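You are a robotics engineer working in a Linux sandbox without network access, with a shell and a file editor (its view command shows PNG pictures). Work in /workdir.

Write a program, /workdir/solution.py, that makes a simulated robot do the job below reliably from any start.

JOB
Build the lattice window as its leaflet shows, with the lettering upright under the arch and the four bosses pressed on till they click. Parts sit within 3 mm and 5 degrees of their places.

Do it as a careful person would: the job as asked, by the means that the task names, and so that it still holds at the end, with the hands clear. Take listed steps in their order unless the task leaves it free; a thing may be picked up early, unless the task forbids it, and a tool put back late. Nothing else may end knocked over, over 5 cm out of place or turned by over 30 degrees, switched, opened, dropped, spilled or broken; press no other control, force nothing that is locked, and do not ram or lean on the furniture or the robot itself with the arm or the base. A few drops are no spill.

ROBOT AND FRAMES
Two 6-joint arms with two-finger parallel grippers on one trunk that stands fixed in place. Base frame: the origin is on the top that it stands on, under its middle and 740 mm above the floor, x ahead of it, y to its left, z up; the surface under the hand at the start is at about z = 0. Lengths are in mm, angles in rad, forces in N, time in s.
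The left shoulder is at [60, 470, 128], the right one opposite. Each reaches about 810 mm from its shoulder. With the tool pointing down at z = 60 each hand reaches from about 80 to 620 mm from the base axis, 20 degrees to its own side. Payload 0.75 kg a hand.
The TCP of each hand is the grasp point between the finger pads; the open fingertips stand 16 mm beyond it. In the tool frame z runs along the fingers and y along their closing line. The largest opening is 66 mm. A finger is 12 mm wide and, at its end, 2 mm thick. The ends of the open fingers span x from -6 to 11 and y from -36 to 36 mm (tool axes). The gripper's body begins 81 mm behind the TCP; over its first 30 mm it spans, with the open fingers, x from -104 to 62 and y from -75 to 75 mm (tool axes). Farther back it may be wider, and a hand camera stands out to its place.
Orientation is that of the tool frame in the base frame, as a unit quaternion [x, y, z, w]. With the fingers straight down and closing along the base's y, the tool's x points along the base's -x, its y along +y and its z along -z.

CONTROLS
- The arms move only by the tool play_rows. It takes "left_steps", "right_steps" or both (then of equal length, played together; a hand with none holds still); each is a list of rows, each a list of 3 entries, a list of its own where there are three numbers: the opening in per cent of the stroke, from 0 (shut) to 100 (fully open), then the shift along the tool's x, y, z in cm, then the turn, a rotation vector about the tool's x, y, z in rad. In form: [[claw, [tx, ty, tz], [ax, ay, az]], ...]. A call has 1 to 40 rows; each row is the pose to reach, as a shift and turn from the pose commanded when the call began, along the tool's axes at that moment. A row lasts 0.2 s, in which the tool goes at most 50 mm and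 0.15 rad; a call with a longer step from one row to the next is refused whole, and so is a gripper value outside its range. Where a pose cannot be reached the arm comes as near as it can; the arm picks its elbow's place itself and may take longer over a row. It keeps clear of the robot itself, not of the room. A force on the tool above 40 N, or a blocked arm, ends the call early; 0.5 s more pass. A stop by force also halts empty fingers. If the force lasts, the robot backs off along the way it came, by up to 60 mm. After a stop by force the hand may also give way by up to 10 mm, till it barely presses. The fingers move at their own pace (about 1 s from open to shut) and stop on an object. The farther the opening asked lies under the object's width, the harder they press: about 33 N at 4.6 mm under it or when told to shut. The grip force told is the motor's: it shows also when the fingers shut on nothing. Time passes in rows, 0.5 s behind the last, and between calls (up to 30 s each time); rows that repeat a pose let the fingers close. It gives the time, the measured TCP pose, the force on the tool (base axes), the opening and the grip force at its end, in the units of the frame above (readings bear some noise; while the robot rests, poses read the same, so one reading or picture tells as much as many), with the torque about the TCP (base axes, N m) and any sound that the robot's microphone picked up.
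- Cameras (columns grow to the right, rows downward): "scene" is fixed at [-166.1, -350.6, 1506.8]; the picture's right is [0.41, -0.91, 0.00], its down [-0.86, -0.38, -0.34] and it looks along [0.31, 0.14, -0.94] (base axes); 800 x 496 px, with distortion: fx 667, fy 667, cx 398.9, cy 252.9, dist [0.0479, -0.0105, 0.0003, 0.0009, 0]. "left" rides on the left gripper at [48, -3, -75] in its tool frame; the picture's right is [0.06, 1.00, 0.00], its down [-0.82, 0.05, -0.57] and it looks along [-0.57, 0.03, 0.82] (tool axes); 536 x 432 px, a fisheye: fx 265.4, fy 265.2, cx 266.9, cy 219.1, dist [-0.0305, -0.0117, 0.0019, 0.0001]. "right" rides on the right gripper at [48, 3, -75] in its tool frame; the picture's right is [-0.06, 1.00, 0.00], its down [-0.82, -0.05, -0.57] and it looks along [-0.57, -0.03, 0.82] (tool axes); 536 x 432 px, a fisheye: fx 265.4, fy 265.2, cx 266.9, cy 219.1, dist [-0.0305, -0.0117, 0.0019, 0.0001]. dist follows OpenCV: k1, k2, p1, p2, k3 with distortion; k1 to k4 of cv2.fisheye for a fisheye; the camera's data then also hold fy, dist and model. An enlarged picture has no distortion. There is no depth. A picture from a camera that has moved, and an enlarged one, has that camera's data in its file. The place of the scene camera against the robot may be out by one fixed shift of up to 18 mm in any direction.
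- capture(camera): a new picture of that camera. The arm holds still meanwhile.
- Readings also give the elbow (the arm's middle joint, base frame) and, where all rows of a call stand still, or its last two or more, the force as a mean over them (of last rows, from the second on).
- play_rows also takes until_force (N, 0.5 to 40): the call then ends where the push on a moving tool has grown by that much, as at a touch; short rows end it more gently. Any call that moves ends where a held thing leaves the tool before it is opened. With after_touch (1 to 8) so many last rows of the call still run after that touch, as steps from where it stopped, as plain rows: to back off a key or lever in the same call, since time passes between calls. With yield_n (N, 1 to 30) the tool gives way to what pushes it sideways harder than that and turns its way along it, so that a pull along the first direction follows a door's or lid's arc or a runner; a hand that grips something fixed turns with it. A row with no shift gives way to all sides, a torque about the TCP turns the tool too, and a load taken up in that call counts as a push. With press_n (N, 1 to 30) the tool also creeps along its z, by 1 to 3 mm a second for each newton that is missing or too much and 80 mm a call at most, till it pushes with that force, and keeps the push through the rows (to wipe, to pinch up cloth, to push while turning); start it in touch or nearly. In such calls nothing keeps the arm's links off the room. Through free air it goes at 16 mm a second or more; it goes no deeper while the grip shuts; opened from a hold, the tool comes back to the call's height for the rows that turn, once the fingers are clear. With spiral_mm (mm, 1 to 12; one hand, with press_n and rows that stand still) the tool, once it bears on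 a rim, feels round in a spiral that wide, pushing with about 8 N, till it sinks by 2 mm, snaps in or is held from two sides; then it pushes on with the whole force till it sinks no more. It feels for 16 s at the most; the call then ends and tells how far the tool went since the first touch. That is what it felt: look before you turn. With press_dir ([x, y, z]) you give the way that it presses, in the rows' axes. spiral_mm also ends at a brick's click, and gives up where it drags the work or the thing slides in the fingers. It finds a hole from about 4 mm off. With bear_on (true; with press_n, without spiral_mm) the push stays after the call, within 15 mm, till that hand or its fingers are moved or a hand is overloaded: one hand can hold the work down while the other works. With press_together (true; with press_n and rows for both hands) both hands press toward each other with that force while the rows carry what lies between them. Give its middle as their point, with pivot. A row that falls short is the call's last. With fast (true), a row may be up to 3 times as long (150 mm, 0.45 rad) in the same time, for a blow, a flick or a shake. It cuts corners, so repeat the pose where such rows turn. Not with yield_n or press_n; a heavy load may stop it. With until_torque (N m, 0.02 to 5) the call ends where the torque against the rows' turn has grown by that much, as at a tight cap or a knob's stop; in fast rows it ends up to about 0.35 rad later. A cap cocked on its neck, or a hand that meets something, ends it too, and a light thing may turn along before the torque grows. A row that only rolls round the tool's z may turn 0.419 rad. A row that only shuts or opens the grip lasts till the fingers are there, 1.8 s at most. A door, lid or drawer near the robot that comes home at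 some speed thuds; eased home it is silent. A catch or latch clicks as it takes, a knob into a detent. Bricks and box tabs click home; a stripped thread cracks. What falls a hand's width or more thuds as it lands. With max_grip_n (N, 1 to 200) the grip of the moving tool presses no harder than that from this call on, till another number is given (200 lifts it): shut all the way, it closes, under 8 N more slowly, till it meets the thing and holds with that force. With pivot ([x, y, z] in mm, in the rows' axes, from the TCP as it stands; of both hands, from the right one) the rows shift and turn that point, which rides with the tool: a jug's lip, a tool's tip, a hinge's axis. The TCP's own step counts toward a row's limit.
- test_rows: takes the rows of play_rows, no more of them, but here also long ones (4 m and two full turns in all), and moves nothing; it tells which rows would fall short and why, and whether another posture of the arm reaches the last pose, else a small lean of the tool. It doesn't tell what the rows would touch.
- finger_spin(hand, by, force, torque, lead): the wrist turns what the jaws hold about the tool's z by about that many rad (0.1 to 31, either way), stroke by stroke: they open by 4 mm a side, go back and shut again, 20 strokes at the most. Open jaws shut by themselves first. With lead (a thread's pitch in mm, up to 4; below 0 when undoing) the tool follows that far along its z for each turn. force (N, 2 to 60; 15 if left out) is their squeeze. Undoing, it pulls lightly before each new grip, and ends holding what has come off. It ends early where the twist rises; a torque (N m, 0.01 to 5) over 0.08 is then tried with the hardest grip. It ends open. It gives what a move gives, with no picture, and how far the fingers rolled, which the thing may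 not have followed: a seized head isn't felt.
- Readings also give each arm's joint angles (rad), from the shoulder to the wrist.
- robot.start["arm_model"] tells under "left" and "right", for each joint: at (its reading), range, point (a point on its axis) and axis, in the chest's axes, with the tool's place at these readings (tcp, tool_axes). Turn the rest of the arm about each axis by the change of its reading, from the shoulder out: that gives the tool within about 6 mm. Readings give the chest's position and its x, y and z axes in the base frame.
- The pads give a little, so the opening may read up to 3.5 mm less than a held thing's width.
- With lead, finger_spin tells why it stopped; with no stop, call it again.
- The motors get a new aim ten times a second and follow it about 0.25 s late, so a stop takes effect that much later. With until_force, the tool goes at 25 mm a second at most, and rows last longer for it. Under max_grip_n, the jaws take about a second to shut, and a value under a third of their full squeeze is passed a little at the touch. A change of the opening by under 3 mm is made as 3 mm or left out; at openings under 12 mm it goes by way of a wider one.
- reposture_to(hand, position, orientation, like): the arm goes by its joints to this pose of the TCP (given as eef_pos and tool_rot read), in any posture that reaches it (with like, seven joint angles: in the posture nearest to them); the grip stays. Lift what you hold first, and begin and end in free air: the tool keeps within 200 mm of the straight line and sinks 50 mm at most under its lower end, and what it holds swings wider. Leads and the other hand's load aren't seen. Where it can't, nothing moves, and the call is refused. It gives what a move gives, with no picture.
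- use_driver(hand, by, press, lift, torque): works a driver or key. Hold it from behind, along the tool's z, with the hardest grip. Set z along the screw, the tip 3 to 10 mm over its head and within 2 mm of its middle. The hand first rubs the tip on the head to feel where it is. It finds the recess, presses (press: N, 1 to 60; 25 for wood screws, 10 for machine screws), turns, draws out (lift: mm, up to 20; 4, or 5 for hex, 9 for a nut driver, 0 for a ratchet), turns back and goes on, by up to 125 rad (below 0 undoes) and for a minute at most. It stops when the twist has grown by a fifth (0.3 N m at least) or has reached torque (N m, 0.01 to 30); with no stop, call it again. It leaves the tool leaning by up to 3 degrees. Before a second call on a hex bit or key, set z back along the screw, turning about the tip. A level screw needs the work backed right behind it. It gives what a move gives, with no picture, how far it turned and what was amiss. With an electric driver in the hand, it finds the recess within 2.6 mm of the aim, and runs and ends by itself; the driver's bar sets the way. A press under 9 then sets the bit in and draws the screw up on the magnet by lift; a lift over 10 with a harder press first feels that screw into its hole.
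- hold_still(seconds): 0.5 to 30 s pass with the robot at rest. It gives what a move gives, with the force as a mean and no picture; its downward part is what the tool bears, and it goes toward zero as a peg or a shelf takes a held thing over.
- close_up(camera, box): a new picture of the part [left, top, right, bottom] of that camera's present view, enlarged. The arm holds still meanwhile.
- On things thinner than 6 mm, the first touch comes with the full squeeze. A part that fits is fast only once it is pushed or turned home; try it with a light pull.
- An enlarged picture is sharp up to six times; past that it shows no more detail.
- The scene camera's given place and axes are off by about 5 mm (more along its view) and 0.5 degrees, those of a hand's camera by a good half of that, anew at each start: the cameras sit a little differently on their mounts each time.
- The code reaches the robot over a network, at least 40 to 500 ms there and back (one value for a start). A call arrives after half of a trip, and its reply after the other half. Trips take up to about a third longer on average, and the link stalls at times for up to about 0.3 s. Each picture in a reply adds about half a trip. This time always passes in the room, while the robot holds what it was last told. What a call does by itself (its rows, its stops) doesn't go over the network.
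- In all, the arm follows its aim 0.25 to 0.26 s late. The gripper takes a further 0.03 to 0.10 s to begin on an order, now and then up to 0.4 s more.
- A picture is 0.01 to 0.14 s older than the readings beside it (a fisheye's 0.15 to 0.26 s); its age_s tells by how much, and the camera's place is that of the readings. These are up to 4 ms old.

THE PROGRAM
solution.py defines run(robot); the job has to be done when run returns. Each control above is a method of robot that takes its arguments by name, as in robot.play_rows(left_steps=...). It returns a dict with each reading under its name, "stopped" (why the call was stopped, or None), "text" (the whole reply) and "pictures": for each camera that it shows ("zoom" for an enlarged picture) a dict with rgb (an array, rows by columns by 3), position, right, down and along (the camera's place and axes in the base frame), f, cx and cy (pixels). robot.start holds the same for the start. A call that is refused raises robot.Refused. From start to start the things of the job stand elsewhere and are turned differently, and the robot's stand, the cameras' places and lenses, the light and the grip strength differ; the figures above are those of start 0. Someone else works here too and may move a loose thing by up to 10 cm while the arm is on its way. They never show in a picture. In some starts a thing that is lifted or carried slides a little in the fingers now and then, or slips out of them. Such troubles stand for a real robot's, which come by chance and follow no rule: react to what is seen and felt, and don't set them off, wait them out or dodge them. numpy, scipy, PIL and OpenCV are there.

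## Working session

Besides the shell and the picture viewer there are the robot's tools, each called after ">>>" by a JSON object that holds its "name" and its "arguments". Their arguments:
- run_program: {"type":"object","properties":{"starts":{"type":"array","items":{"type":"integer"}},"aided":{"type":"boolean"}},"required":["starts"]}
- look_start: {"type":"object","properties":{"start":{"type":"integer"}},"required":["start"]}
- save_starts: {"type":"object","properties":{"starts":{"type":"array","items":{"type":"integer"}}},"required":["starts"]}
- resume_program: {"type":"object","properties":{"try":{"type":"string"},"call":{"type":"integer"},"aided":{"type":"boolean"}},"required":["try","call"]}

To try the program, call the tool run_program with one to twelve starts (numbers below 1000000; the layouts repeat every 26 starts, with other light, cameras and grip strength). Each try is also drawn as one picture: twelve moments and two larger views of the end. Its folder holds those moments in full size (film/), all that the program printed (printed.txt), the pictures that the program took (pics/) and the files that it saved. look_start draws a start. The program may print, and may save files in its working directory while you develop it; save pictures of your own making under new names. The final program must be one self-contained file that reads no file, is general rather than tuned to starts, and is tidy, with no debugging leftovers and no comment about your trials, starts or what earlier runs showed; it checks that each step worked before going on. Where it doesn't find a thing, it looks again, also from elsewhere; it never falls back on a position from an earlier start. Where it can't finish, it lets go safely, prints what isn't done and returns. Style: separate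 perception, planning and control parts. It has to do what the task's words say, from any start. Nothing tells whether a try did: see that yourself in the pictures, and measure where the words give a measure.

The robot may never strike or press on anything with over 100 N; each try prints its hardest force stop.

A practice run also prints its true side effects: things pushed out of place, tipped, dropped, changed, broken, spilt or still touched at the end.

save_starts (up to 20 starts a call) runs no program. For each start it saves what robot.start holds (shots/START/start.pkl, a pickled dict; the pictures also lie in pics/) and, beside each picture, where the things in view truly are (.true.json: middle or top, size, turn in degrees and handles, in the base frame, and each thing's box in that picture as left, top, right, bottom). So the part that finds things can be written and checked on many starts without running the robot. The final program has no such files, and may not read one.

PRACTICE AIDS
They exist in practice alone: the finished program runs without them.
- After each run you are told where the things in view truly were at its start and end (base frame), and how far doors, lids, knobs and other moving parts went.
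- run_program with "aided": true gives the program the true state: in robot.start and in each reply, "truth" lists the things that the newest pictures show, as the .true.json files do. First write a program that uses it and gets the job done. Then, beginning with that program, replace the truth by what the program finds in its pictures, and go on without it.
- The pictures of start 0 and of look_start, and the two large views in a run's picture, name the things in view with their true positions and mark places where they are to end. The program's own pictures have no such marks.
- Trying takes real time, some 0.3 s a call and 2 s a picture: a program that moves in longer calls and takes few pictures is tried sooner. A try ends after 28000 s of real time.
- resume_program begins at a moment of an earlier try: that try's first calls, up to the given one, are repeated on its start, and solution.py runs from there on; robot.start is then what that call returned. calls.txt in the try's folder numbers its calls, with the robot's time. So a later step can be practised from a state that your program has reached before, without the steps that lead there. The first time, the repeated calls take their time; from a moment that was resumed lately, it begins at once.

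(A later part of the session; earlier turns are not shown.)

```bash
cd /workdir && cat src/a_base.py src/b_kit.py src/c_vision.py
```

```text
"""Builds the lattice window: three long bars, four flowered bars, two jambs, sill, lintel, four bosses.

The arms are soft and their readings are millimetres off, while the joints of the kit leave under
a millimetre of play. So every part is steered by the hand camera, which measures the held part
and the frame in the same picture.

Parts of this file: geometry, the kit, perception, planning, control, the job.
Lengths are in mm, angles in rad; a pose is a 4 x 4 matrix.
"""
import itertools

import cv2
import numpy as np
from scipy import ndimage
from scipy.spatial.transform import Rotation

# ======================================================================================
# Geometry
# ======================================================================================

SIDES = ("left", "right")
UP = np.array([0.0, 0.0, 1.0])


def rot(vector):
    return cv2.Rodrigues(np.array(vector, float))[0]


def rotvec(matrix):
    return Rotation.from_matrix(matrix).as_rotvec()


def pose(place=(0, 0, 0), axes=None):
    T = np.eye(4)
    T[:3, 3] = place
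    if axes is not None:
        T[:3, :3] = axes
    return T


def flat(x, y, z=0.0, yaw=0.0):
    return pose((x, y, z), rot((0, 0, yaw)))


def inv(T):
    return pose(-T[:3, :3].T @ T[:3, 3], T[:3, :3].T)


def apply(T, points):
    return np.asarray(points) @ T[:3, :3].T + T[:3, 3]


def shifted(T, by):
    return pose(T[:3, 3] + by, T[:3, :3])


def motion(twist):
    """The pose made of a shift (first three) and a rotation vector (last three)."""
    return pose(twist[:3], rot(twist[3:]))


def twist_of(T):
    return np.r_[T[:3, 3], rotvec(T[:3, :3])]


def yaw_of(T):
    return np.arctan2(T[1, 0], T[0, 0])


def wrap(angle, period=2 * np.pi):
    return (angle + period / 2) % period - period / 2


def norm(vectors):
    return np.linalg.norm(vectors, axis=-1)


def unit(vectors):
    return vectors / np.maximum(norm(vectors), 1e-9)[..., None]


def angle_between(a, b):
    return np.arccos(np.clip(unit(a) @ unit(b), -1, 1))


# ======================================================================================
# The kit: shapes of the parts (origin in the middle of the underside, x along the part)
# ======================================================================================

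G = dict(pitch=38, gap=13.5, fx=117, fy=98, ox=89, oy=70, sx=101.9, sy=82.9, top=22, floor=6, pane=6,
         px=103, py=84, pr=2.9, long=101, short=82, bw=6, h=16, notch=8, ngap=13.5, rw=13, jamb=97, jmid=70.3,
         hole=4.25, sill=132, lintel=148, ly=8.5, lw=.65, jline=66, jd=18.86, dl=8.5, dw=6.6, dot=2.2, labx=42, laby=9,
         sl0=46, sl1=86, ld=19.11, lline=86, archx=55, archy=24, archz=16, br=11, bh=9, lpitch=38, fpitch=38,
         jh=84, sh=103)

PINE, RED, WALNUT = (205, 155, 95), (160, 50, 50), (110, 72, 62)
BLUE, GOLD, BRASS = (65, 72, 125), (240, 190, 110), (130, 80, 20)
PAPER, TABLE, DARK = (235, 230, 200), (170, 125, 85), (45, 22, 18)


class Shape:
    """A solid made of boxes, with sample points on every edge that a picture can show."""

    SPACING = 2.0

    def __init__(self, boxes, colour):
        self.boxes = np.array(boxes, float).reshape(-1, 3, 2)
        self.colours = np.tile(np.array(colour, float), (len(self.boxes), 1))
        self.points, self.tangents, self.steps = np.zeros((3, 0, 3))
        self.posts = []
        self.low, self.high = self.boxes[:, :, 0].min(0), self.boxes[:, :, 1].max(0)

    def add_line(self, a, b, step=(np.nan,) * 3, margin=1.0):
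        """step is the colour on the line's left, seen from above, less that on its right."""
        a, b = np.array(a, float), np.array(b, float)
        length = norm(b - a)
        count = max(1, int(round((length - 2 * margin) / self.SPACING)))
        along = margin + (np.arange(count) + 0.5) * (length - 2 * margin) / count
        self.points = np.vstack([self.points, a + along[:, None] * unit(b - a)])
        self.tangents = np.vstack([self.tangents, np.tile(unit(b - a), (count, 1))])
        self.steps = np.vstack([self.steps, np.tile(step, (count, 1))])

    def add_ring(self, centre, radii, step=(np.nan,) * 3, count=12, arc=2 * np.pi):
        turn = (np.arange(count) + 0.5) * arc / count
        scale = np.r_[np.broadcast_to(radii, 2), 0]
        self.points = np.vstack([self.points, centre + scale * np.c_[np.cos(turn), np.sin(turn), turn]])
        self.tangents = np.vstack([self.tangents, unit(scale * np.c_[-np.sin(turn), np.cos(turn), turn])])
        self.steps = np.vstack([self.steps, np.tile(step, (count, 1))])

    def add_patch(self, corners, z, step):
        for a, b in zip(corners, corners[1:] + corners[:1]):
            self.add_line((*a, z), (*b, z), step)

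    def add_box(self, box, colour):
        """A box that hides what is behind it, but has no edges of its own."""
        self.boxes = np.vstack([self.boxes, np.reshape(box, (1, 3, 2))])
        self.colours = np.vstack([self.colours, colour])
        self.low, self.high = self.boxes[:, :, 0].min(0), self.boxes[:, :, 1].max(0)

    def add_box_edges(self):
        """Samples the outer edges of the union of the boxes."""
        cuts = [np.unique(self.boxes[:, k].round(4)) for k in range(3)]
        cells = np.stack(np.meshgrid(*[(c[1:] + c[:-1]) / 2 for c in cuts], indexing="ij"), -1)[..., None, :]
        full = np.pad(((cells > self.boxes[:, :, 0]) & (cells < self.boxes[:, :, 1])).all(-1).any(-1), 1)
        for axis in range(3):
            order = [axis, (axis + 1) % 3, (axis + 2) % 3]
            grid = full.transpose(order).astype(int)
            edge = grid[:, :-1, :-1] + grid[:, 1:, :-1] + grid[:, :-1, 1:] + grid[:, 1:, 1:] == 1
            for j, k in np.argwhere(edge.any(0)):
                for ends in np.flatnonzero(np.diff(edge[:, j, k])).reshape(-1, 2):
                    line = np.zeros((2, 3))
                    line[:, order] = [(cuts[axis][i], cuts[order[1]][j], cuts[order[2]][k]) for i in ends]
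                    self.add_line(*line)
        return self

    def edges(self, eye):
        """Points, tangents and colour steps, with the outlines of round posts as seen from eye."""
        points, tangents, steps = [self.points], [self.tangents], [self.steps]
        for x, y, radius, foot, top in self.posts:
            bearing = np.arctan2(eye[1] - y, eye[0] - x)
            spread = np.arccos(min(1.0, radius / max(np.hypot(eye[0] - x, eye[1] - y), 1e-6)))
            z = np.arange(foot + 1, top, 1.5)
            for turn in (bearing - spread, bearing + spread):
                points.append((x + radius * np.cos(turn), y + radius * np.sin(turn), 0) + z[:, None] * UP)
                tangents.append(np.tile(UP, (len(z), 1)))
                steps.append(np.full((len(z), 3), np.nan))
        return np.vstack(points), np.vstack(tangents), np.vstack(steps)


def spans(half, centres, gap):
    """What is left of [-half, half] when gaps are cut at the centres."""
    ends = [-half] + [c + s * gap / 2 for c in centres for s in (-1, 1)] + [half]
    return list(zip(ends[::2], ends[1::2]))


def make(kind, g):
    g = type('G', (), g)
    paint = np.subtract(GOLD, RED)
    def band(s, x0, x1, xs):
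        for y in (-g.ly, g.ly):
            s.add_line((x0, y - g.lw, g.h), (x1, y - g.lw, g.h), paint)
            s.add_line((x1, y + g.lw, g.h), (x0, y + g.lw, g.h), paint)
        for x in xs:
            s.add_patch([(x + g.dl, 0), (x, g.dw), (x - g.dl, 0), (x, -g.dw)], g.h, paint)
            s.add_ring((x, 0, g.h), g.dot, paint, 8)
    if kind == 'frame':
        cols, rows = (np.arange(4) - 1.5) * g.pitch, (np.arange(3) - 1) * g.pitch
        b = []
        for s in (-1, 1):
            b += [(*sorted((s * g.sx, s * g.fx)), -g.fy, g.fy, 0, g.top), (-g.fx, g.fx, *sorted((s * g.sy, s * g.fy)), 0, g.top)]
            b += [(*sorted((s * g.ox, s * g.fx)), -g.fy, g.fy, 0, g.floor), (-g.fx, g.fx, *sorted((s * g.oy, s * g.fy)), 0, g.floor)]
            b += [(*sorted((s * g.ox, s * g.fx)), *sp, 0, g.top) for sp in spans(g.fy, rows, g.gap)]
            b += [(*sp, *sorted((s * g.oy, s * g.fy)), 0, g.top) for sp in spans(g.fx, cols, g.gap)]
        s = Shape(b, WALNUT).add_box_edges()
        keep = s.points[:, 2] > 15
        s.points, s.tangents, s.steps = s.points[keep], s.tangents[keep], s.steps[keep]
        s.add_box((-g.ox, g.ox, -g.oy, g.oy, 0, g.pane), BLUE)
        s.add_patch([(g.ox, g.oy), (-g.ox, g.oy), (-g.ox, -g.oy), (g.ox, -g.oy)], g.pane, (-30, 5, 60))
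        for x in (-g.px, g.px):
            for y in (-g.py, g.py):
                s.posts.append((x, y, g.pr, g.top, 43))
                s.add_box((x - 2, x + 2, y - 2, y + 2, 0, 47), BRASS)
    if kind == 'long':
        s = Shape([(-g.long, g.long, -g.bw, g.bw, 0, g.notch)] + [(*sp, -g.bw, g.bw, 0, g.h) for sp in spans(g.long, (np.arange(4) - 1.5) * g.lpitch, g.ngap)], PINE).add_box_edges()
    if kind == 'flowered':
        rows = (np.arange(3) - 1) * g.fpitch
        s = Shape([(-g.short, g.short, -g.bw, g.bw, g.notch, g.h)] + [(*sp, -g.bw, g.bw, 0, g.h) for sp in spans(g.short, rows, g.ngap)], PINE).add_box_edges()
        for x in rows:
            for k in range(3):
                s.add_ring((x, 0, g.h), g.dot * 2, np.subtract(RED, PINE), 4)
    if kind == 'jamb':
        s = Shape([(-g.jamb, g.jamb, -g.rw, g.rw, 0, g.notch), (-g.jmid, g.jmid, -g.rw, g.rw, 0, g.h)], RED).add_box_edges()
        band(s, -g.jline, g.jline, (np.arange(7) - 3) * g.jd)
        for x in (-g.jh, g.jh):
            s.add_ring((x, 0, g.notch), g.hole, np.subtract(DARK, RED), 16)
    if kind in ('sill', 'lintel'):
        half = getattr(g, kind)
        s = Shape([(-half, half, -g.rw, g.rw, g.notch, g.h)] + [(*sp, -g.rw, g.rw, 0, g.h) for sp in spans(half, (-g.sh, g.sh), 14 + g.ngap)], RED).add_box_edges()
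        for x in (-g.sh, g.sh):
            s.add_ring((x, 0, g.h), g.hole, np.subtract(DARK, RED), 16)
        if kind == 'sill':
            s.add_patch([(g.labx, g.laby), (-g.labx, g.laby), (-g.labx, -g.laby), (g.labx, -g.laby)], g.h, np.subtract(PAPER, RED))
            band(s, g.sl0, g.sl1, (g.sl0 + 10, g.sl1 - 10)); band(s, -g.sl1, -g.sl0, (-g.sl0 - 10, -g.sl1 + 10))
        else:
            keep = (s.points[:, 1] < 12) | (abs(s.points[:, 0]) > 56)
            s.points, s.tangents, s.steps = s.points[keep], s.tangents[keep], s.steps[keep]
            band(s, -g.lline, g.lline, (np.arange(9) - 4) * g.ld)
            for x in (-g.sl1 - 47, g.sl1 + 47):
                band(s, x - 10, x + 10, [x])
            s.add_ring((0, g.rw, g.archz), (g.archx, g.archy), np.subtract(RED, TABLE), 40, np.pi)
            s.add_box((-38, 38, 13, 30, 0, g.archz), RED)
    return s


# ======================================================================================
# Perception
# ======================================================================================


class Picture:
    """An image with its lens model and the pose of its camera."""

    def __init__(self, data):
        self.rgb = np.ascontiguousarray(data["rgb"], np.float32)
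        self.smooth = cv2.GaussianBlur(self.rgb, (0, 0), 0.6)
        self.size = np.array(self.rgb.shape[1::-1])
        self.focal = np.array([data["f"], data.get("fy") or data["f"]], float)
        self.centre = np.array([data["cx"], data["cy"]], float)
        self.model = data.get("model")
        self.dist = data.get("dist")
        axes = np.array([data["right"], data["down"], data["along"]], float).T
        self.pose = pose(data["position"], Rotation.from_matrix(axes).as_matrix())
        self.usable = np.zeros(self.rgb.shape[:2], np.uint8)
        self.usable[3:-3, 3:-3] = 1
        if self.model == "fisheye":
            rows, columns = np.indices(self.usable.shape)
            self.usable[np.hypot(columns - self.centre[0], rows - self.centre[1]) > 0.49 * self.size[0]] = 0

    def project(self, points):
        """Pixels of points that are given in the camera's frame."""
        xy, z = points[..., :2], points[..., 2]
        if self.model == "fisheye":
            radius = np.maximum(norm(xy), 1e-9)
            angle = np.arctan2(radius, z)
            square = np.minimum(angle, 1.4) ** 2
            k = self.dist
            scale = angle * (1 + square * (k[0] + square * (k[1] + square * (k[2] + square * k[3])))) / radius
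        else:
            scale = 1 / np.maximum(z, 1e-3)
            if self.model:
                square = np.minimum(norm(xy) * scale, 1.5) ** 2
                scale = scale * (1 + square * (self.dist[0] + square * self.dist[1]))
        return xy * scale[..., None] * self.focal + self.centre

    def pixels(self, points):
        """Pixels of points that are given in the base frame."""
        return self.project(apply(inv(self.pose), points))

    def shows(self, pixels):
        column, row = np.moveaxis(np.clip(np.rint(pixels), 0, self.size - 1).astype(int), -1, 0)
        return self.usable[row, column] > 0

    def sample(self, pixels, image=None):
        image = self.smooth if image is None else image
        return cv2.remap(image, pixels.astype(np.float32), None, cv2.INTER_LINEAR, borderMode=cv2.BORDER_REPLICATE)


def cast(eye, targets, bodies):
    """Follows rays from eye through targets to the first of the (shape, pose) bodies.

    Gives the share of the way to the target at which each ray ends, and the colour to be expected there.
    """
    reach = np.full(len(targets), np.inf)
    colour = np.tile(np.array(TABLE, float), (len(targets), 1))
    for shape, T in bodies:
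        start = apply(inv(T), eye)
        way = (targets - eye) @ T[:3, :3]
        slope = 1 / np.where(abs(way) < 1e-9, 1e-9, way)
        a, b = (shape.low - start) * slope, (shape.high - start) * slope
        rays = np.flatnonzero(np.minimum(a, b).max(1) < np.maximum(a, b).min(1))
        if not len(rays):
            continue
        a, b = ((shape.boxes[:, :, k] - start) * slope[rays, None] for k in (0, 1))
        entries = np.minimum(a, b)
        entry = entries.max(2)
        entry[(entry > np.maximum(a, b).min(2)) | (entry < 0)] = np.inf
        box, each = entry.argmin(1), np.arange(len(rays))
        nearer = entry[each, box] < reach[rays]
        light = 0.55 + 0.45 * abs(T[2, entries[each, box].argmax(1)])
        reach[rays[nearer]] = entry[each, box][nearer]
        colour[rays[nearer]] = (shape.colours[box] * light[:, None])[nearer]
    return reach, colour


class EdgeProbe:
    """How strong an edge the picture shows along short lines across a body's visible edges."""

    STEP = 0.5

    def __init__(self, picture, shape, T, others, reach):
        self.picture, self.reach = picture, reach
        eye = picture.pose[:3, 3]
        points, tangents, steps = shape.edges(apply(inv(T), eye))
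        self.index = np.flatnonzero(picture.shows(picture.pixels(apply(T, points))))
        bodies = [(shape, T)] + list(others)
        spots = apply(T, points[self.index])
        self.index = self.index[(1 - cast(eye, spots, bodies)[0]) * norm(spots - eye) < 0.6]
        self.points = points[self.index]
        self.count = len(self.index)
        if not self.count:
            return
        spots, tangents, steps = apply(T, self.points), tangents[self.index] @ T[:3, :3].T, steps[self.index]
        self.origin = picture.pixels(spots)
        along = unit(picture.pixels(spots + 0.1 * tangents) - self.origin)
        self.across = np.c_[along[:, 1], -along[:, 0]]

        pixel = unit(np.cross(tangents, spots - eye)) * norm(spots - eye)[:, None] / picture.focal[0]
        beside = (spots + np.array([0.3, -0.3, 2.5, -2.5])[:, None, None] * pixel).reshape(-1, 3)
        left, right, far_left, far_right = cast(eye, beside, bodies)[1].reshape(4, -1, 3)
        steps = np.where(np.isnan(steps), left - right, steps)
        crowded = norm(left - far_left) + norm(right - far_right) > 5
        self.weight = np.where(crowded, 0.15, 1.0)

        self.offsets = np.arange(-reach - self.STEP, reach + 1.5 * self.STEP, self.STEP)
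        lines = self.origin[:, None] + self.offsets[:, None] * self.across[:, None]
        colours = sum(picture.sample(lines + k * along[:, None]) for k in (-1, 0, 1)) / 3
        slope = (colours[:, 2:] - colours[:, :-2]) / (2 * self.STEP)
        self.offsets = self.offsets[1:-1]
        agreement = (unit(slope) * unit(steps)[:, None]).sum(-1)
        self.strength = norm(slope) * np.where(norm(steps)[:, None] > 45, np.clip(3 * agreement + 0.3, 0, 1), 1)
        self.strength *= picture.shows(lines[:, 1:-1])
        faint = 2.0 + 0.02 * norm(colours).mean(1, keepdims=True)
        inner = self.strength[:, 1:-1]
        self.rows, columns = np.nonzero((inner > self.strength[:, :-2]) & (inner >= self.strength[:, 2:])
                                        & (inner > 0.5 * faint))
        before, peak, after = (self.strength[self.rows, columns + k] for k in range(3))
        self.peaks = self.offsets[columns + 1] + self.STEP * (before - after) / (2 * (before - 2 * peak + after))
        self.merit = peak ** 2 / (peak ** 2 + (1.5 * faint[self.rows, 0]) ** 2)

    def travel(self, T):
        """How far each edge point lies across its line when the body has the pose T."""
        return ((self.picture.pixels(apply(T, self.points)) - self.origin) * self.across).sum(1)

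    def jacobian(self, T):
        here = self.travel(T)
        sizes = np.array([0.05] * 3 + [5e-4] * 3)
        return np.array([(self.travel(T @ motion(step)) - here) for step in np.diag(sizes)]).T / sizes

    def support(self, blur):
        """For each line and each offset along it, the merit of an edge within about blur pixels."""
        table = np.zeros((self.count, len(self.offsets)), np.float32)
        if len(self.rows):
            bumps = self.merit[:, None] * np.exp(-0.5 * ((self.offsets - self.peaks[:, None]) / blur) ** 2)
            first = np.flatnonzero(np.diff(self.rows, prepend=-1))
            table[self.rows[first]] = np.maximum.reduceat(bumps, first)
        table[:, [0, -1]] = 0
        return table * np.sqrt(self.weight)[:, None]

    def match(self, travel, blur):
        """For each line, the way from travel to the edge nearby, and how far to trust that."""
        miss = self.peaks - travel[self.rows]
        pull = self.merit * np.exp(-0.5 * (miss / blur) ** 2)
        total = np.bincount(self.rows, pull ** 2, self.count) + 1e-9
        return np.bincount(self.rows, pull ** 2 * miss, self.count) / total, np.minimum(np.sqrt(total), 1)


class Fit:
    """A body's pose, the share of its edges that were found, and what the edges tell of the pose."""

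    def __init__(self, T, score=0.0, count=0, information=None):
        self.pose, self.score, self.count = T, score, count
        self.information = np.zeros((6, 6)) if information is None else information


TRIALS = np.random.default_rng(0).standard_normal((1500, 12))


def fit_pose(pictures, shape, guess, spread, others=(), reaches=(10, 5, 4)):
    """Moves a shape onto its edges in the pictures.

    The columns of spread are the twists, in the shape's own axes, by which guess may be off.
    """
    spread = np.diag(spread) if np.ndim(spread) == 1 else spread
    size = spread.shape[1]
    state, fit = np.zeros(size), Fit(guess)
    for reach in reaches:
        T = guess @ motion(spread @ state)
        probes = [p for p in (EdgeProbe(picture, shape, T, others, reach) for picture in pictures) if p.count]
        if sum(p.count for p in probes) < 8:
            return Fit(guess)
        slopes = np.vstack([p.jacobian(T) for p in probes])
        J = slopes @ spread
        weight = np.concatenate([p.weight for p in probes])
        splits = np.cumsum([p.count for p in probes])[:-1]
        change = np.zeros(size)
        if reach > 6:
            change = search_edges(probes, J, state, reach)
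        for blur in (2.5, 2.0, 1.5, 1.2, 1.0, 1.0) if reach > 4 else (1.2, 1.0, 0.8, 0.8):
            matches = [p.match(part, blur) for p, part in zip(probes, np.split(J @ change, splits))]
            miss, trust = np.concatenate(matches, axis=1)
            weighted = J.T * trust * weight / blur ** 2
            change += np.linalg.solve(weighted @ J + np.eye(size), weighted @ miss - state - change)
        state = state + change
        fit = Fit(guess @ motion(spread @ state), trust @ weight / weight.sum(), weight.sum(),
                  slopes.T * trust * weight @ slopes)
    return fit


def search_edges(probes, J, state, reach):
    """Tries many changes of a pose at once, in ever smaller clouds, for the one that meets most edges."""
    change = np.zeros(J.shape[1])
    lines = np.arange(0, len(J), 1 + len(J) // 400)
    for scale, blur in ((1.0, reach / 4), (0.4, reach / 7), (0.15, 1.2)):
        table = np.vstack([p.support(blur) for p in probes])
        trials = np.vstack([change, change + scale * TRIALS[:, :len(change)]])
        columns = np.rint((trials @ J[lines].T + reach) / EdgeProbe.STEP).astype(int)
        merit = table[lines, np.clip(columns, 0, table.shape[1] - 1)].mean(1)
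        change = trials[np.argmax(merit - 0.003 * ((trials + state) ** 2).sum(1))]
    return change
```

```bash
cd /workdir && cat dev/kin.py dev/lib0.py dev/load.py dev/mont.py dev/e4.py
```

```text
import numpy as np
from scipy.spatial.transform import Rotation as Rot
IDX=[0,1,3,4,5,6]
class Kin:
    def __init__(s,start,side):
        m=start['arm_model'][side]
        C=np.array(start['chest axes']).T;c=np.array(start['chest position'])
        C=np.eye(3);c=np.array([0,0,128.])
        s.q0=np.array(m['at'])[IDX];s.P=np.array(m['point'])[IDX]@C.T+c;s.A=np.array(m['axis'])[IDX]@C.T
        s.A/=np.linalg.norm(s.A,axis=1)[:,None]
        s.rng=np.array(m['range'])[IDX]
        s.T0=np.eye(4);s.T0[:3,3]=C@m['tcp']+c;s.T0[:3,:3]=Rot.from_matrix(C@np.array(m['tool_axes']).T).as_matrix()
    def fk(s,q,jac=False):
        M=np.eye(4);ax=[];pt=[]
        for a,p,d in zip(s.A,s.P,q-s.q0):
            ax.append(M[:3,:3]@a);pt.append(M[:3,:3]@p+M[:3,3])
            R=Rot.from_rotvec(a*d).as_matrix();E=np.eye(4);E[:3,:3]=R;E[:3,3]=p-R@p
            M=M@E
        T=M@s.T0
        if not jac:return T
        ax=np.array(ax);pt=np.array(pt)
        return T,np.vstack([np.cross(ax,T[:3,3]-pt).T,ax.T])
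    def ik(s,T,q):
        q=np.array(q,float)
        for i in range(20):
            F,J=s.fk(q,True)
            e=np.r_[T[:3,3]-F[:3,3],Rot.from_matrix(T[:3,:3]@F[:3,:3].T).as_rotvec()]
            d=np.linalg.solve(J,e);q+=d
            if abs(d).max()<1e-7:break
        return q
    def fuse(s,rep,side):
        q=np.array(rep[side+'_joint angles'])[IDX]
        F,J=s.fk(q,True)
        e=np.r_[rep[side+'_eef_pos']-F[:3,3],(Rot.from_quat(rep[side+'_tool_rot'])*Rot.from_matrix(F[:3,:3].T)).as_rotvec()]
        W=np.r_[[1/.1]*3,[1/.001]*3]
        return q+np.linalg.lstsq(np.vstack([J*W[:,None],np.eye(6)/.0006]),np.r_[e*W,np.zeros(6)],rcond=None)[0],e
import numpy as np, pickle, time, os
from scipy.spatial.transform import Rotation as Rot
def pose(p,R):
    T=np.eye(4);T[:3,:3]=R;T[:3,3]=p;return T
def down(p,yaw=0,pitch=0,roll=0):
    return pose(p,Rot.from_euler('z',yaw).as_matrix()@np.diag([-1.,1,-1])@Rot.from_euler('YX',[pitch,roll]).as_matrix())
LOG=[]
class Arm:
    def __init__(s,robot,side):
        s.r=robot;s.side=side;s.last=robot.start;s.cmd=s.read();s.claw=100
    def read(s):
        return pose(s.last[s.side+'_eef_pos'],Rot.from_quat(s.last[s.side+'_tool_rot']).as_matrix())
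    def play(s,Ts,claw=None,tag='',**kw):
        if claw is not None:s.claw=claw
        rows=[]
        for T in Ts:
            D=np.linalg.inv(s.cmd)@T
            rows.append([s.claw,list(map(float,D[:3,3]/10)),list(map(float,Rot.from_matrix(D[:3,:3]).as_rotvec()))])
        t=time.time()
        s.last=s.r.play_rows(**{s.side+'_steps':rows},**kw)
        s.cmd=Ts[-1].copy()
        LOG.append(dict(kind='move',side=s.side,tag=tag,cmd=s.cmd.copy(),read=s.read(),rep={k:v for k,v in s.last.items() if k!='pictures'},npic=len(s.last.get('pictures') or {}),dt=time.time()-t))
        return s.last
    def go(s,T,step=30,hold=0,**kw):
        d=T[:3,3]-s.cmd[:3,3];rv=Rot.from_matrix(s.cmd[:3,:3].T@T[:3,:3]).as_rotvec()
        n=int(max(1,np.ceil(np.linalg.norm(d)/step),np.ceil(np.linalg.norm(rv)/0.14)))
        Ts=[pose(s.cmd[:3,3]+d*k/n,s.cmd[:3,:3]@Rot.from_rotvec(rv*k/n).as_matrix()) for k in range(1,n+1)]+[T]*hold
        return s.play(Ts,**kw)
    def shot(s,box=None,tag='',cam=None):
        cam=cam or s.side
        t=time.time()
        r=s.r.capture(camera=cam) if box is None else s.r.close_up(camera=cam,box=box)
        p=r['pictures'][cam if box is None else 'zoom']
        LOG.append(dict(kind='pic',side=s.side,cam=cam,tag=tag,cmd=s.cmd.copy(),read=s.read(),q=s.last[s.side+'_joint angles'],width=s.last[s.side+'_gripper_width'],pic=p,rep={k:v for k,v in r.items() if k!='pictures'},dt=time.time()-t))
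        return p
def save(): pickle.dump(LOG,open('log.pkl','wb'))
import sys,glob,pickle,time,json
sys.path.insert(0,'/workdir/dev')
from mont import mont
for f in sorted(glob.glob('/workdir/src/*.py')): exec(compile(open(f).read(),f,'exec'))
np.set_printoptions(precision=2,suppress=True,linewidth=220)
def draw(pic,items,scale=2,others=()):
    im=cv2.resize(np.clip(pic.rgb*(0.6+0.4*pic.usable[...,None]),0,255).astype(np.uint8)[:,:,::-1],None,fx=scale,fy=scale,interpolation=cv2.INTER_CUBIC)
    for i,(sh,T) in enumerate(items):
        p=EdgeProbe(pic,sh,T,list(others)+[b for j,b in enumerate(items) if j!=i],4)
        if not p.count:continue
        m,t=p.match(np.zeros(p.count),1.)
        for o,tt,w in zip(p.origin,t,p.weight):
            c=(0,255,0) if tt>.45 else (255,0,255)
            if w<1:c=(255,255,0)
            x,y=np.rint((o+.5)*scale-.5).astype(int);im[y:y+2,x:x+2]=c
    return im
import sys,cv2,numpy as np
def mont(files,out,cols=2,w=None):
    ims=[cv2.imread(f) if isinstance(f,str) else f for f in files]
    if w: ims=[cv2.resize(i,(w,int(i.shape[0]*w/i.shape[1])),interpolation=cv2.INTER_AREA if w<i.shape[1] else cv2.INTER_CUBIC) for i in ims]
    W=max(i.shape[1] for i in ims)
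    rows=[]
    for k in range(0,len(ims),cols):
        g=ims[k:k+cols];H=max(i.shape[0] for i in g)
        r=np.zeros((H,W*cols,3),np.uint8)
        for j,i in enumerate(g): r[:i.shape[0],j*W:j*W+i.shape[1]]=i
        rows.append(r)
    cv2.imwrite(out,np.vstack(rows))
if __name__=='__main__':
    mont(sys.argv[4:],sys.argv[1],int(sys.argv[2]),int(sys.argv[3]) or None)
def run(robot):
    tr=robot.start['truth'];LOG.append(dict(kind='truth',tag='',truth=tr))
    c=np.array([t['centre'] for t in tr if t['name']=='window frame'][0])*[1,1,0]
    A={s:Arm(robot,s) for s in ('left','right')}
    for s in A: A[s].cmd=Kin(robot.start,s).T0.copy()
    home={'left':down([300,430,230]),'right':down([300,-430,230])}
    for s in A: A[s].go(home[s])
    rng=np.random.default_rng(0)
    for s,a in A.items():
        sg=1 if s=='left' else -1
        if s=='right':
          for cl in (100,70,40,18,0,100):
            a.go(home[s],claw=cl,hold=6);a.shot(tag='finger');a.shot([134,108,402,324],tag='finger')
        a.go(down(c+[-30,0,200]),hold=2);a.shot(tag='cal')
        for k in range(22):
            yaw=-sg*rng.uniform(-.5,2.0) if k<18 else sg*1.57
            p=c+[rng.uniform(-90,50),rng.uniform(-60,140)*sg,rng.uniform(95,190)]
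            a.go(down(p,yaw,rng.uniform(-.1,.4) if k%3==0 else 0,rng.uniform(-.2,.2) if k%4==0 else 0),hold=2);a.shot(tag='cal')
            if k%2==0:a.shot([120,0,416,240],tag='geo')
        base=down(c+[0,0,90],-sg*1.)
        a.go(base)
        for k in range(10):
            T=base.copy();T[:3,3]+=rng.uniform(-8,8,3);a.go(T,hold=1);a.shot(tag='small')
        a.go(down(c+[-30,0,200]));a.go(home[s])
        seen=set()
        for t in tr:
            if t['name'] in seen or t['name']=='window frame' or (t['name'] in('long lattice bar','window sill','arched lintel'))!=(s=='left') or t['centre'][0]>470:continue
            seen.add(t['name']);y=np.radians(t['yaw']);p=np.array(t['centre'])
            az=np.arctan2(p[1]-sg*470,p[0]-60);y=az+(y-az+np.pi/2)%np.pi-np.pi/2
            a.go(down(p+[0,0,130],y),hold=2);a.shot(tag=t['name'])
            a.go(down(p+[0,0,70],y),hold=2);a.shot(tag=t['name']);a.shot([150,0,386,236],tag=t['name'])
            y2=az+(y+np.pi/2-az+np.pi/2)%np.pi-np.pi/2
            a.go(down(p+[-30*np.cos(y2),-30*np.sin(y2),85],y2),hold=2);a.shot(tag=t['name']);a.shot([167,40,367,240],tag=t['name'])
            a.go(down(p+[0,0,130],y2))
        a.go(home[s])
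    save()
```

```bash
cd /workdir && cat dev/g2.py dev/g3.py dev/g4.py; ls runs/008_start0 runs/008_start0/pics | head -40; cat shots/0/pics/*scene*.true.json | head -80
```

```text
from load import *
from kin import Kin
from scipy.optimize import least_squares
import os
F=make('frame',G)
out=pickle.load(open('dev/g1.pkl','rb'))
if not os.path.exists('dev/g2.pkl'):
  data={}
  for s,c in((0,(320,-100)),(4,(320,0)),(7,(320,0))):
    L=pickle.load(open(f'runs/008_start{s}/log.pkl','rb'));T=flat(*c,0,-np.pi/2)
    for o in [o for o in out if o['s']==s and o['score']>.35 and L[o['i']]['tag']!='geo']:
        e=L[o['i']];p=Picture(e['pic']);p.pose=o['pose'];p.usable=np.unpackbits(o['usable']).reshape(p.usable.shape)
        f=fit_pose([p],F,T,[2,2,2,.02,.02,.02],reaches=(10,5,4,4))
        m=[x for x in L[:o['i']] if x['kind']=='move' and x['side']==e['side']]
        if f.score>.6:data.setdefault((s,e['side']),[]).append(dict(cam=T@inv(f.pose)@p.pose,given=o['given'],rep=m[-1]['rep'],prev=m[-2]['rep'],read=e['read'],cmd=e['cmd'],tag=e['tag']))
  pickle.dump(data,open('dev/g2.pkl','wb'))
data=pickle.load(open('dev/g2.pkl','rb'));cal={}
for (s,side),D in data.items():
    K=Kin(pickle.load(open(f'shots/{s}/start.pkl','rb')),side)
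    X=np.mean([twist_of(inv(d['read'])@d['given']) for d in D],0);print(s,side,len(D),X*[1,1,1,1e3,1e3,1e3]);X=motion(X)
    for d in D:
        d['q']=K.ik(d['given']@inv(X),K.fuse(d['rep'],side)[0]);d['dir']=np.tanh((d['q']-K.fuse(d['prev'],side)[0])/.01)
        T,J=K.fk(d['q'],True);d['lever']=(J[2]+np.cross(J[3:].T,T[:3,:3]@[-10,0,-120])[:,2])/500
    def model(d,x): 
        return motion(np.r_[x[24:29],0]*[1,1,1,.001,.001,1])@K.fk(d['q']+(x[:6]+x[12:18]*d['lever']+x[18:24]*d['dir'])*.001)@motion(x[6:12]*[1,1,1,.001,.001,.001])@X
    def res(x,pr): return np.r_[np.concatenate([twist_of(X@inv(model(d,x))@d['cam']@inv(X))*[1,1,1,300,300,300]/.2 for d in D]),x/pr]
    for name,pr in (('off',[40]*6+[3]*3+[6]*3+[.01]*17),('flex',[40]*6+[3]*3+[6]*3+[30]*6+[.01]*11),('base',[40]*6+[3]*3+[6]*3+[30]*6+[.01]*6+[5]*5),('lash',[40]*6+[3]*3+[6]*3+[30]*6+[5]*6+[5]*5)):
        r=least_squares(res,np.zeros(29),args=(np.array(pr),),x_scale=pr)
        e=r.fun[:-29].reshape(-1,6)*.2/[1,1,1,.3,.3,.3]
        print('  ',name,e.std(0),r.x[:12].round(1) if name!='base' else '',r.x[12:][np.array(pr[12:])>.1].round(1))
        if name=='off':cal[s,side]=r.x[:12],X
pickle.dump(cal,open('dev/cal.pkl','wb'))
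from geo import *
from kin import Kin
cal=pickle.load(open('dev/cal.pkl','rb'))
N={'long lattice bar':'long','flowered lattice bar':'flowered','window jamb':'jamb','window sill':'sill','arched lintel':'lintel'}
S={k:make(k,G) for k in N.values()}
items={k:[] for k in S}
def tp(t):
    T=flat(*t['centre'][:2],0,np.radians(t['yaw']))
    return T@pose((0,-12,0)) if 'lintel' in t['name'] else T
for s in (0,4,7):
    L=pickle.load(open(f'runs/008_start{s}/log.pkl','rb'));st=pickle.load(open(f'shots/{s}/start.pkl','rb'))
    for i,e in enumerate(L):
        if e['kind']!='pic' or e['tag'] in('cal','geo','small','finger'):continue
        p=Picture(e['pic']);x,X=cal[s,e['side']];K=Kin(st,e['side']);p.rgb=None
        q=K.ik(p.pose@inv(X),np.array(e['q'])[[0,1,3,4,5,6]])
        p.pose=K.fk(q+x[:6]*.001)@motion(x[6:12]*[1,1,1,.001,.001,.001])@X
        dark=(p.smooth.max(2)<95)&(np.ptp(p.smooth,axis=2)<22)
        p.usable[cv2.dilate(cv2.morphologyEx(dark.astype(np.uint8),cv2.MORPH_OPEN,np.ones((7,7))),np.ones((13,13)))>0]=0
        for t in L[0]['truth']:
            if t['name'] in N and norm(p.pose[:3,3]-t['centre'])<240:
                k=N[t['name']]
                f=fit_pose([p],S[k],tp(t),[5,5,2,.005,.005,.02],reaches=(20,10,5))
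                if f.score>.42 and f.count>150:items[k].append([p,f.pose,[]])
    del L
for k,names in (('long',['long','bw','notch','ngap']),('flowered',['bw','notch','ngap','fpitch']),('jamb',['jamb','jmid','rw','hole','ly','lw','jline','jd','dl','dw','dot','notch']),('sill',['sill','rw','hole','ly','lw','sl0','sl1','labx','laby','dl','dw','dot','ngap','notch']),('lintel',['lintel','rw','hole','ly','lw','ld','lline','dl','dw','dot','archx','archy','archz','ngap','sl1'])):
    print(k,len(items[k]));refine(k,items[k],names,dict(G),4)
from load import *
from scipy.optimize import least_squares
cal=pickle.load(open('dev/cal.pkl','rb'))
L=[e for e in pickle.load(open(f'runs/008_start0/log.pkl','rb')) if e['tag']=='finger']
pickle.dump(L,open('dev/finger.pkl','wb'))
x,X=cal[0,'right'];X=motion(x[6:12]*[1,1,1,.001,.001,.001])@X
P=[Picture(e['pic']) for e in L];W=[e['width'] for e in L]
for p in P:p.pose=X
obs={'A':[(1,-1,126,199),(1,1,427,181),(5,-1,215,193),(5,1,333,186),(9,1,274,190)],
'B':[(1,-1,136,236),(1,1,417,220),(5,-1,220,231),(5,1,330,225)],
'C':[(0,-1,150,385),(0,1,417,377),(4,-1,208,398),(4,1,349,393),(6,-1,246,400),(6,1,319,398)],
'D':[(0,-1,57,238),(0,1,482,216),(4,-1,122,230),(4,1,410,216),(6,-1,150,230),(6,1,385,222)],
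'E':[(0,-1,5,250),(0,1,528,220),(4,-1,52,243),(4,1,490,222),(6,-1,74,243),(6,1,468,228)],
'F':[(0,-1,5,300),(4,-1,52,308),(4,1,500,285),(6,-1,74,310),(6,1,478,292)],
'G':[(4,-1,20,340),(6,-1,45,355),(6,1,510,335)]}
V={}
for k,o in obs.items():
    f=lambda v:np.concatenate([P[i].pixels(np.array([v[0],s*(v[1]+W[i]/2),v[2]]))-(u,w) for i,s,u,w in o])
    r=least_squares(f,[0,5,-20]);V[k]=r.x;print(k,r.x,r.fun.std().round(1))
def fing(v,w):
    sh=Shape([(500,501,0,1,0,1)],DARK)
    for s in (-1,1):
        for a,b in ((3,0),(0,1),(1,2)):
            a,b=[(v[i]+(0,w/2,0))*(1,s,1) for i in ((a,b) if s==1 else (b,a))]
            sh.add_line(a,b,(-100,-80,-50),margin=2)
    return sh
v=np.array([V[k] for k in 'ABCD'])
for it in range(6):
    H=np.eye(12)*.5;g=np.zeros(12);sc=[]
    for p,w in zip(P,W):
        if w<10:continue
        S=fing(v,w);pr=EdgeProbe(p,S,np.eye(4),[],8);A=[]
        for d in np.eye(12):
            for h in (1e-3,-1e-3):
                S2=fing(v+h*d.reshape(4,3),w)
                if len(S2.points)==len(S.points):break
            A.append(((p.pixels(S2.points[pr.index])-pr.origin)*pr.across).sum(1)/h)
        A=np.array(A).T;r,t=pr.match(np.zeros(pr.count),2.5 if it<2 else 1.2);H+=A.T*t@A;g+=A.T@(t*r);sc.append(t.mean())
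    v+=np.linalg.solve(H,g).reshape(4,3)
print(np.array(sc),v)
mont([draw(P[i],[(fing(v,W[i]),np.eye(4))],1) for i in (0,6,5)],'dev/a.jpg',3)
runs/008_start0:
calls.txt
film
film.png
log.pkl
pics
printed.txt
solution.py

runs/008_start0/pics:
000_left.json
000_left.png
000_right.json
000_right.png
000_scene.json
000_scene.png
005_left.json
005_left.png
007_left.json
007_left.png
008_zoom.json
008_zoom.png
010_left.json
010_left.png
013_left.json
013_left.png
014_zoom.json
014_zoom.png
016_left.json
016_left.png
018_left.json
018_left.png
019_zoom.json
019_zoom.png
022_left.json
022_left.png
024_left.json
024_left.png
025_zoom.json
025_zoom.png
{"time_s": 0.0, "things": [{"name": "long lattice bar", "centre": [141.0, 124.0, 8.0], "size": [202.0, 12.0, 16.0], "yaw": 99.0, "tilt": 0, "foot_top_z": [0.0, 16.0], "box": [229, 266, 313, 292]}, {"name": "long lattice bar", "centre": [235.0, 265.0, 8.0], "size": [202.0, 12.0, 16.0], "yaw": -63.0, "tilt": 0, "foot_top_z": [0.0, 16.0], "box": [193, 217, 279, 229]}, {"name": "long lattice bar", "centre": [315.0, 143.0, 8.0], "size": [202.0, 12.0, 16.0], "yaw": 90.0, "tilt": 0, "foot_top_z": [0.0, 16.0], "box": [259, 195, 336, 231]}, {"name": "flowered lattice bar", "centre": [265.0, -320.0, 8.0], "size": [164.0, 12.0, 16.0], "yaw": 12.0, "tilt": 0, "foot_top_z": [0.0, 16.0], "box": [457, 271, 475, 340]}, {"name": "flowered lattice bar", "centre": [123.0, -134.0, 8.0], "size": [164.0, 12.0, 16.0], "yaw": 155.0, "tilt": 0, "foot_top_z": [0.0, 16.0], "box": [338, 303, 396, 354]}, {"name": "flowered lattice bar", "centre": [480.0, -147.0, 8.0], "size": [164.0, 12.0, 16.0], "yaw": -107.0, "tilt": 0, "foot_top_z": [0.0, 16.0], "box": [406, 177, 460, 222]}, {"name": "flowered lattice bar", "centre": [270.0, -408.0, 8.0], "size": [164.0, 12.0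, 16.0], "yaw": -2.0, "tilt": 0, "foot_top_z": [0.0, 16.0], "box": [486, 294, 511, 351]}, {"name": "window jamb", "centre": [294.0, -473.0, 8.0], "size": [194.0, 26.0, 16.0], "yaw": -6.0, "tilt": 0, "foot_top_z": [0.0, 16.0], "box": [539, 282, 556, 320]}, {"name": "window jamb", "centre": [198.0, -631.0, 8.0], "size": [194.0, 26.0, 16.0], "yaw": -63.0, "tilt": 0, "foot_top_z": [0.0, 16.0], "box": [562, 378, 632, 394]}, {"name": "window sill", "centre": [383.0, 245.0, 8.0], "size": [264.0, 26.0, 16.0], "yaw": 92.0, "tilt": 0, "foot_top_z": [0.0, 16.0], "box": [222, 152, 323, 199]}, {"name": "arched lintel", "centre": [448.0, 253.0, 8.0], "size": [296.0, 50.0, 16.0], "yaw": -88.0, "tilt": 0, "foot_top_z": [0.0, 16.0], "box": [223, 132, 336, 181]}, {"name": "corner boss", "centre": [552.0, -470.0, 8.0], "size": [23.0, 23.0, 16.0], "yaw": 141.0, "tilt": 0, "foot_top_z": [0.0, 16.0], "box": [564, 219, 574, 229]}, {"name": "corner boss", "centre": [349.0, -619.0, 8.0], "size": [23.0, 23.0, 16.0], "yaw": -49.0, "tilt": 0, "foot_top_z": [0.0, 16.0], "box": [597, 318, 608, 329]}, {"name": "corner boss", "centre": [390.0, -332.0, 8.0], "size": [23.0, 23.0, 16.0], "yaw": -71.0, "tilt": 0, "foot_top_z": [0.0, 16.0], "box": [486, 255, 495, 265]}, {"name": "corner boss", "centre": [456.0, -566.0, 8.0], "size": [23.0, 23.0, 16.0], "yaw": -36.0, "tilt": 0, "foot_top_z": [0.0, 16.0], "box": [589, 268, 600, 279]}, {"name": "window frame", "centre": [320.0, -100.0, 24.0], "size": [234.0, 196.0, 47.0], "yaw": -90.0, "tilt": 0, "foot_top_z": [0.0, 47.0], "box": [327, 195, 450, 304]}]}
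```

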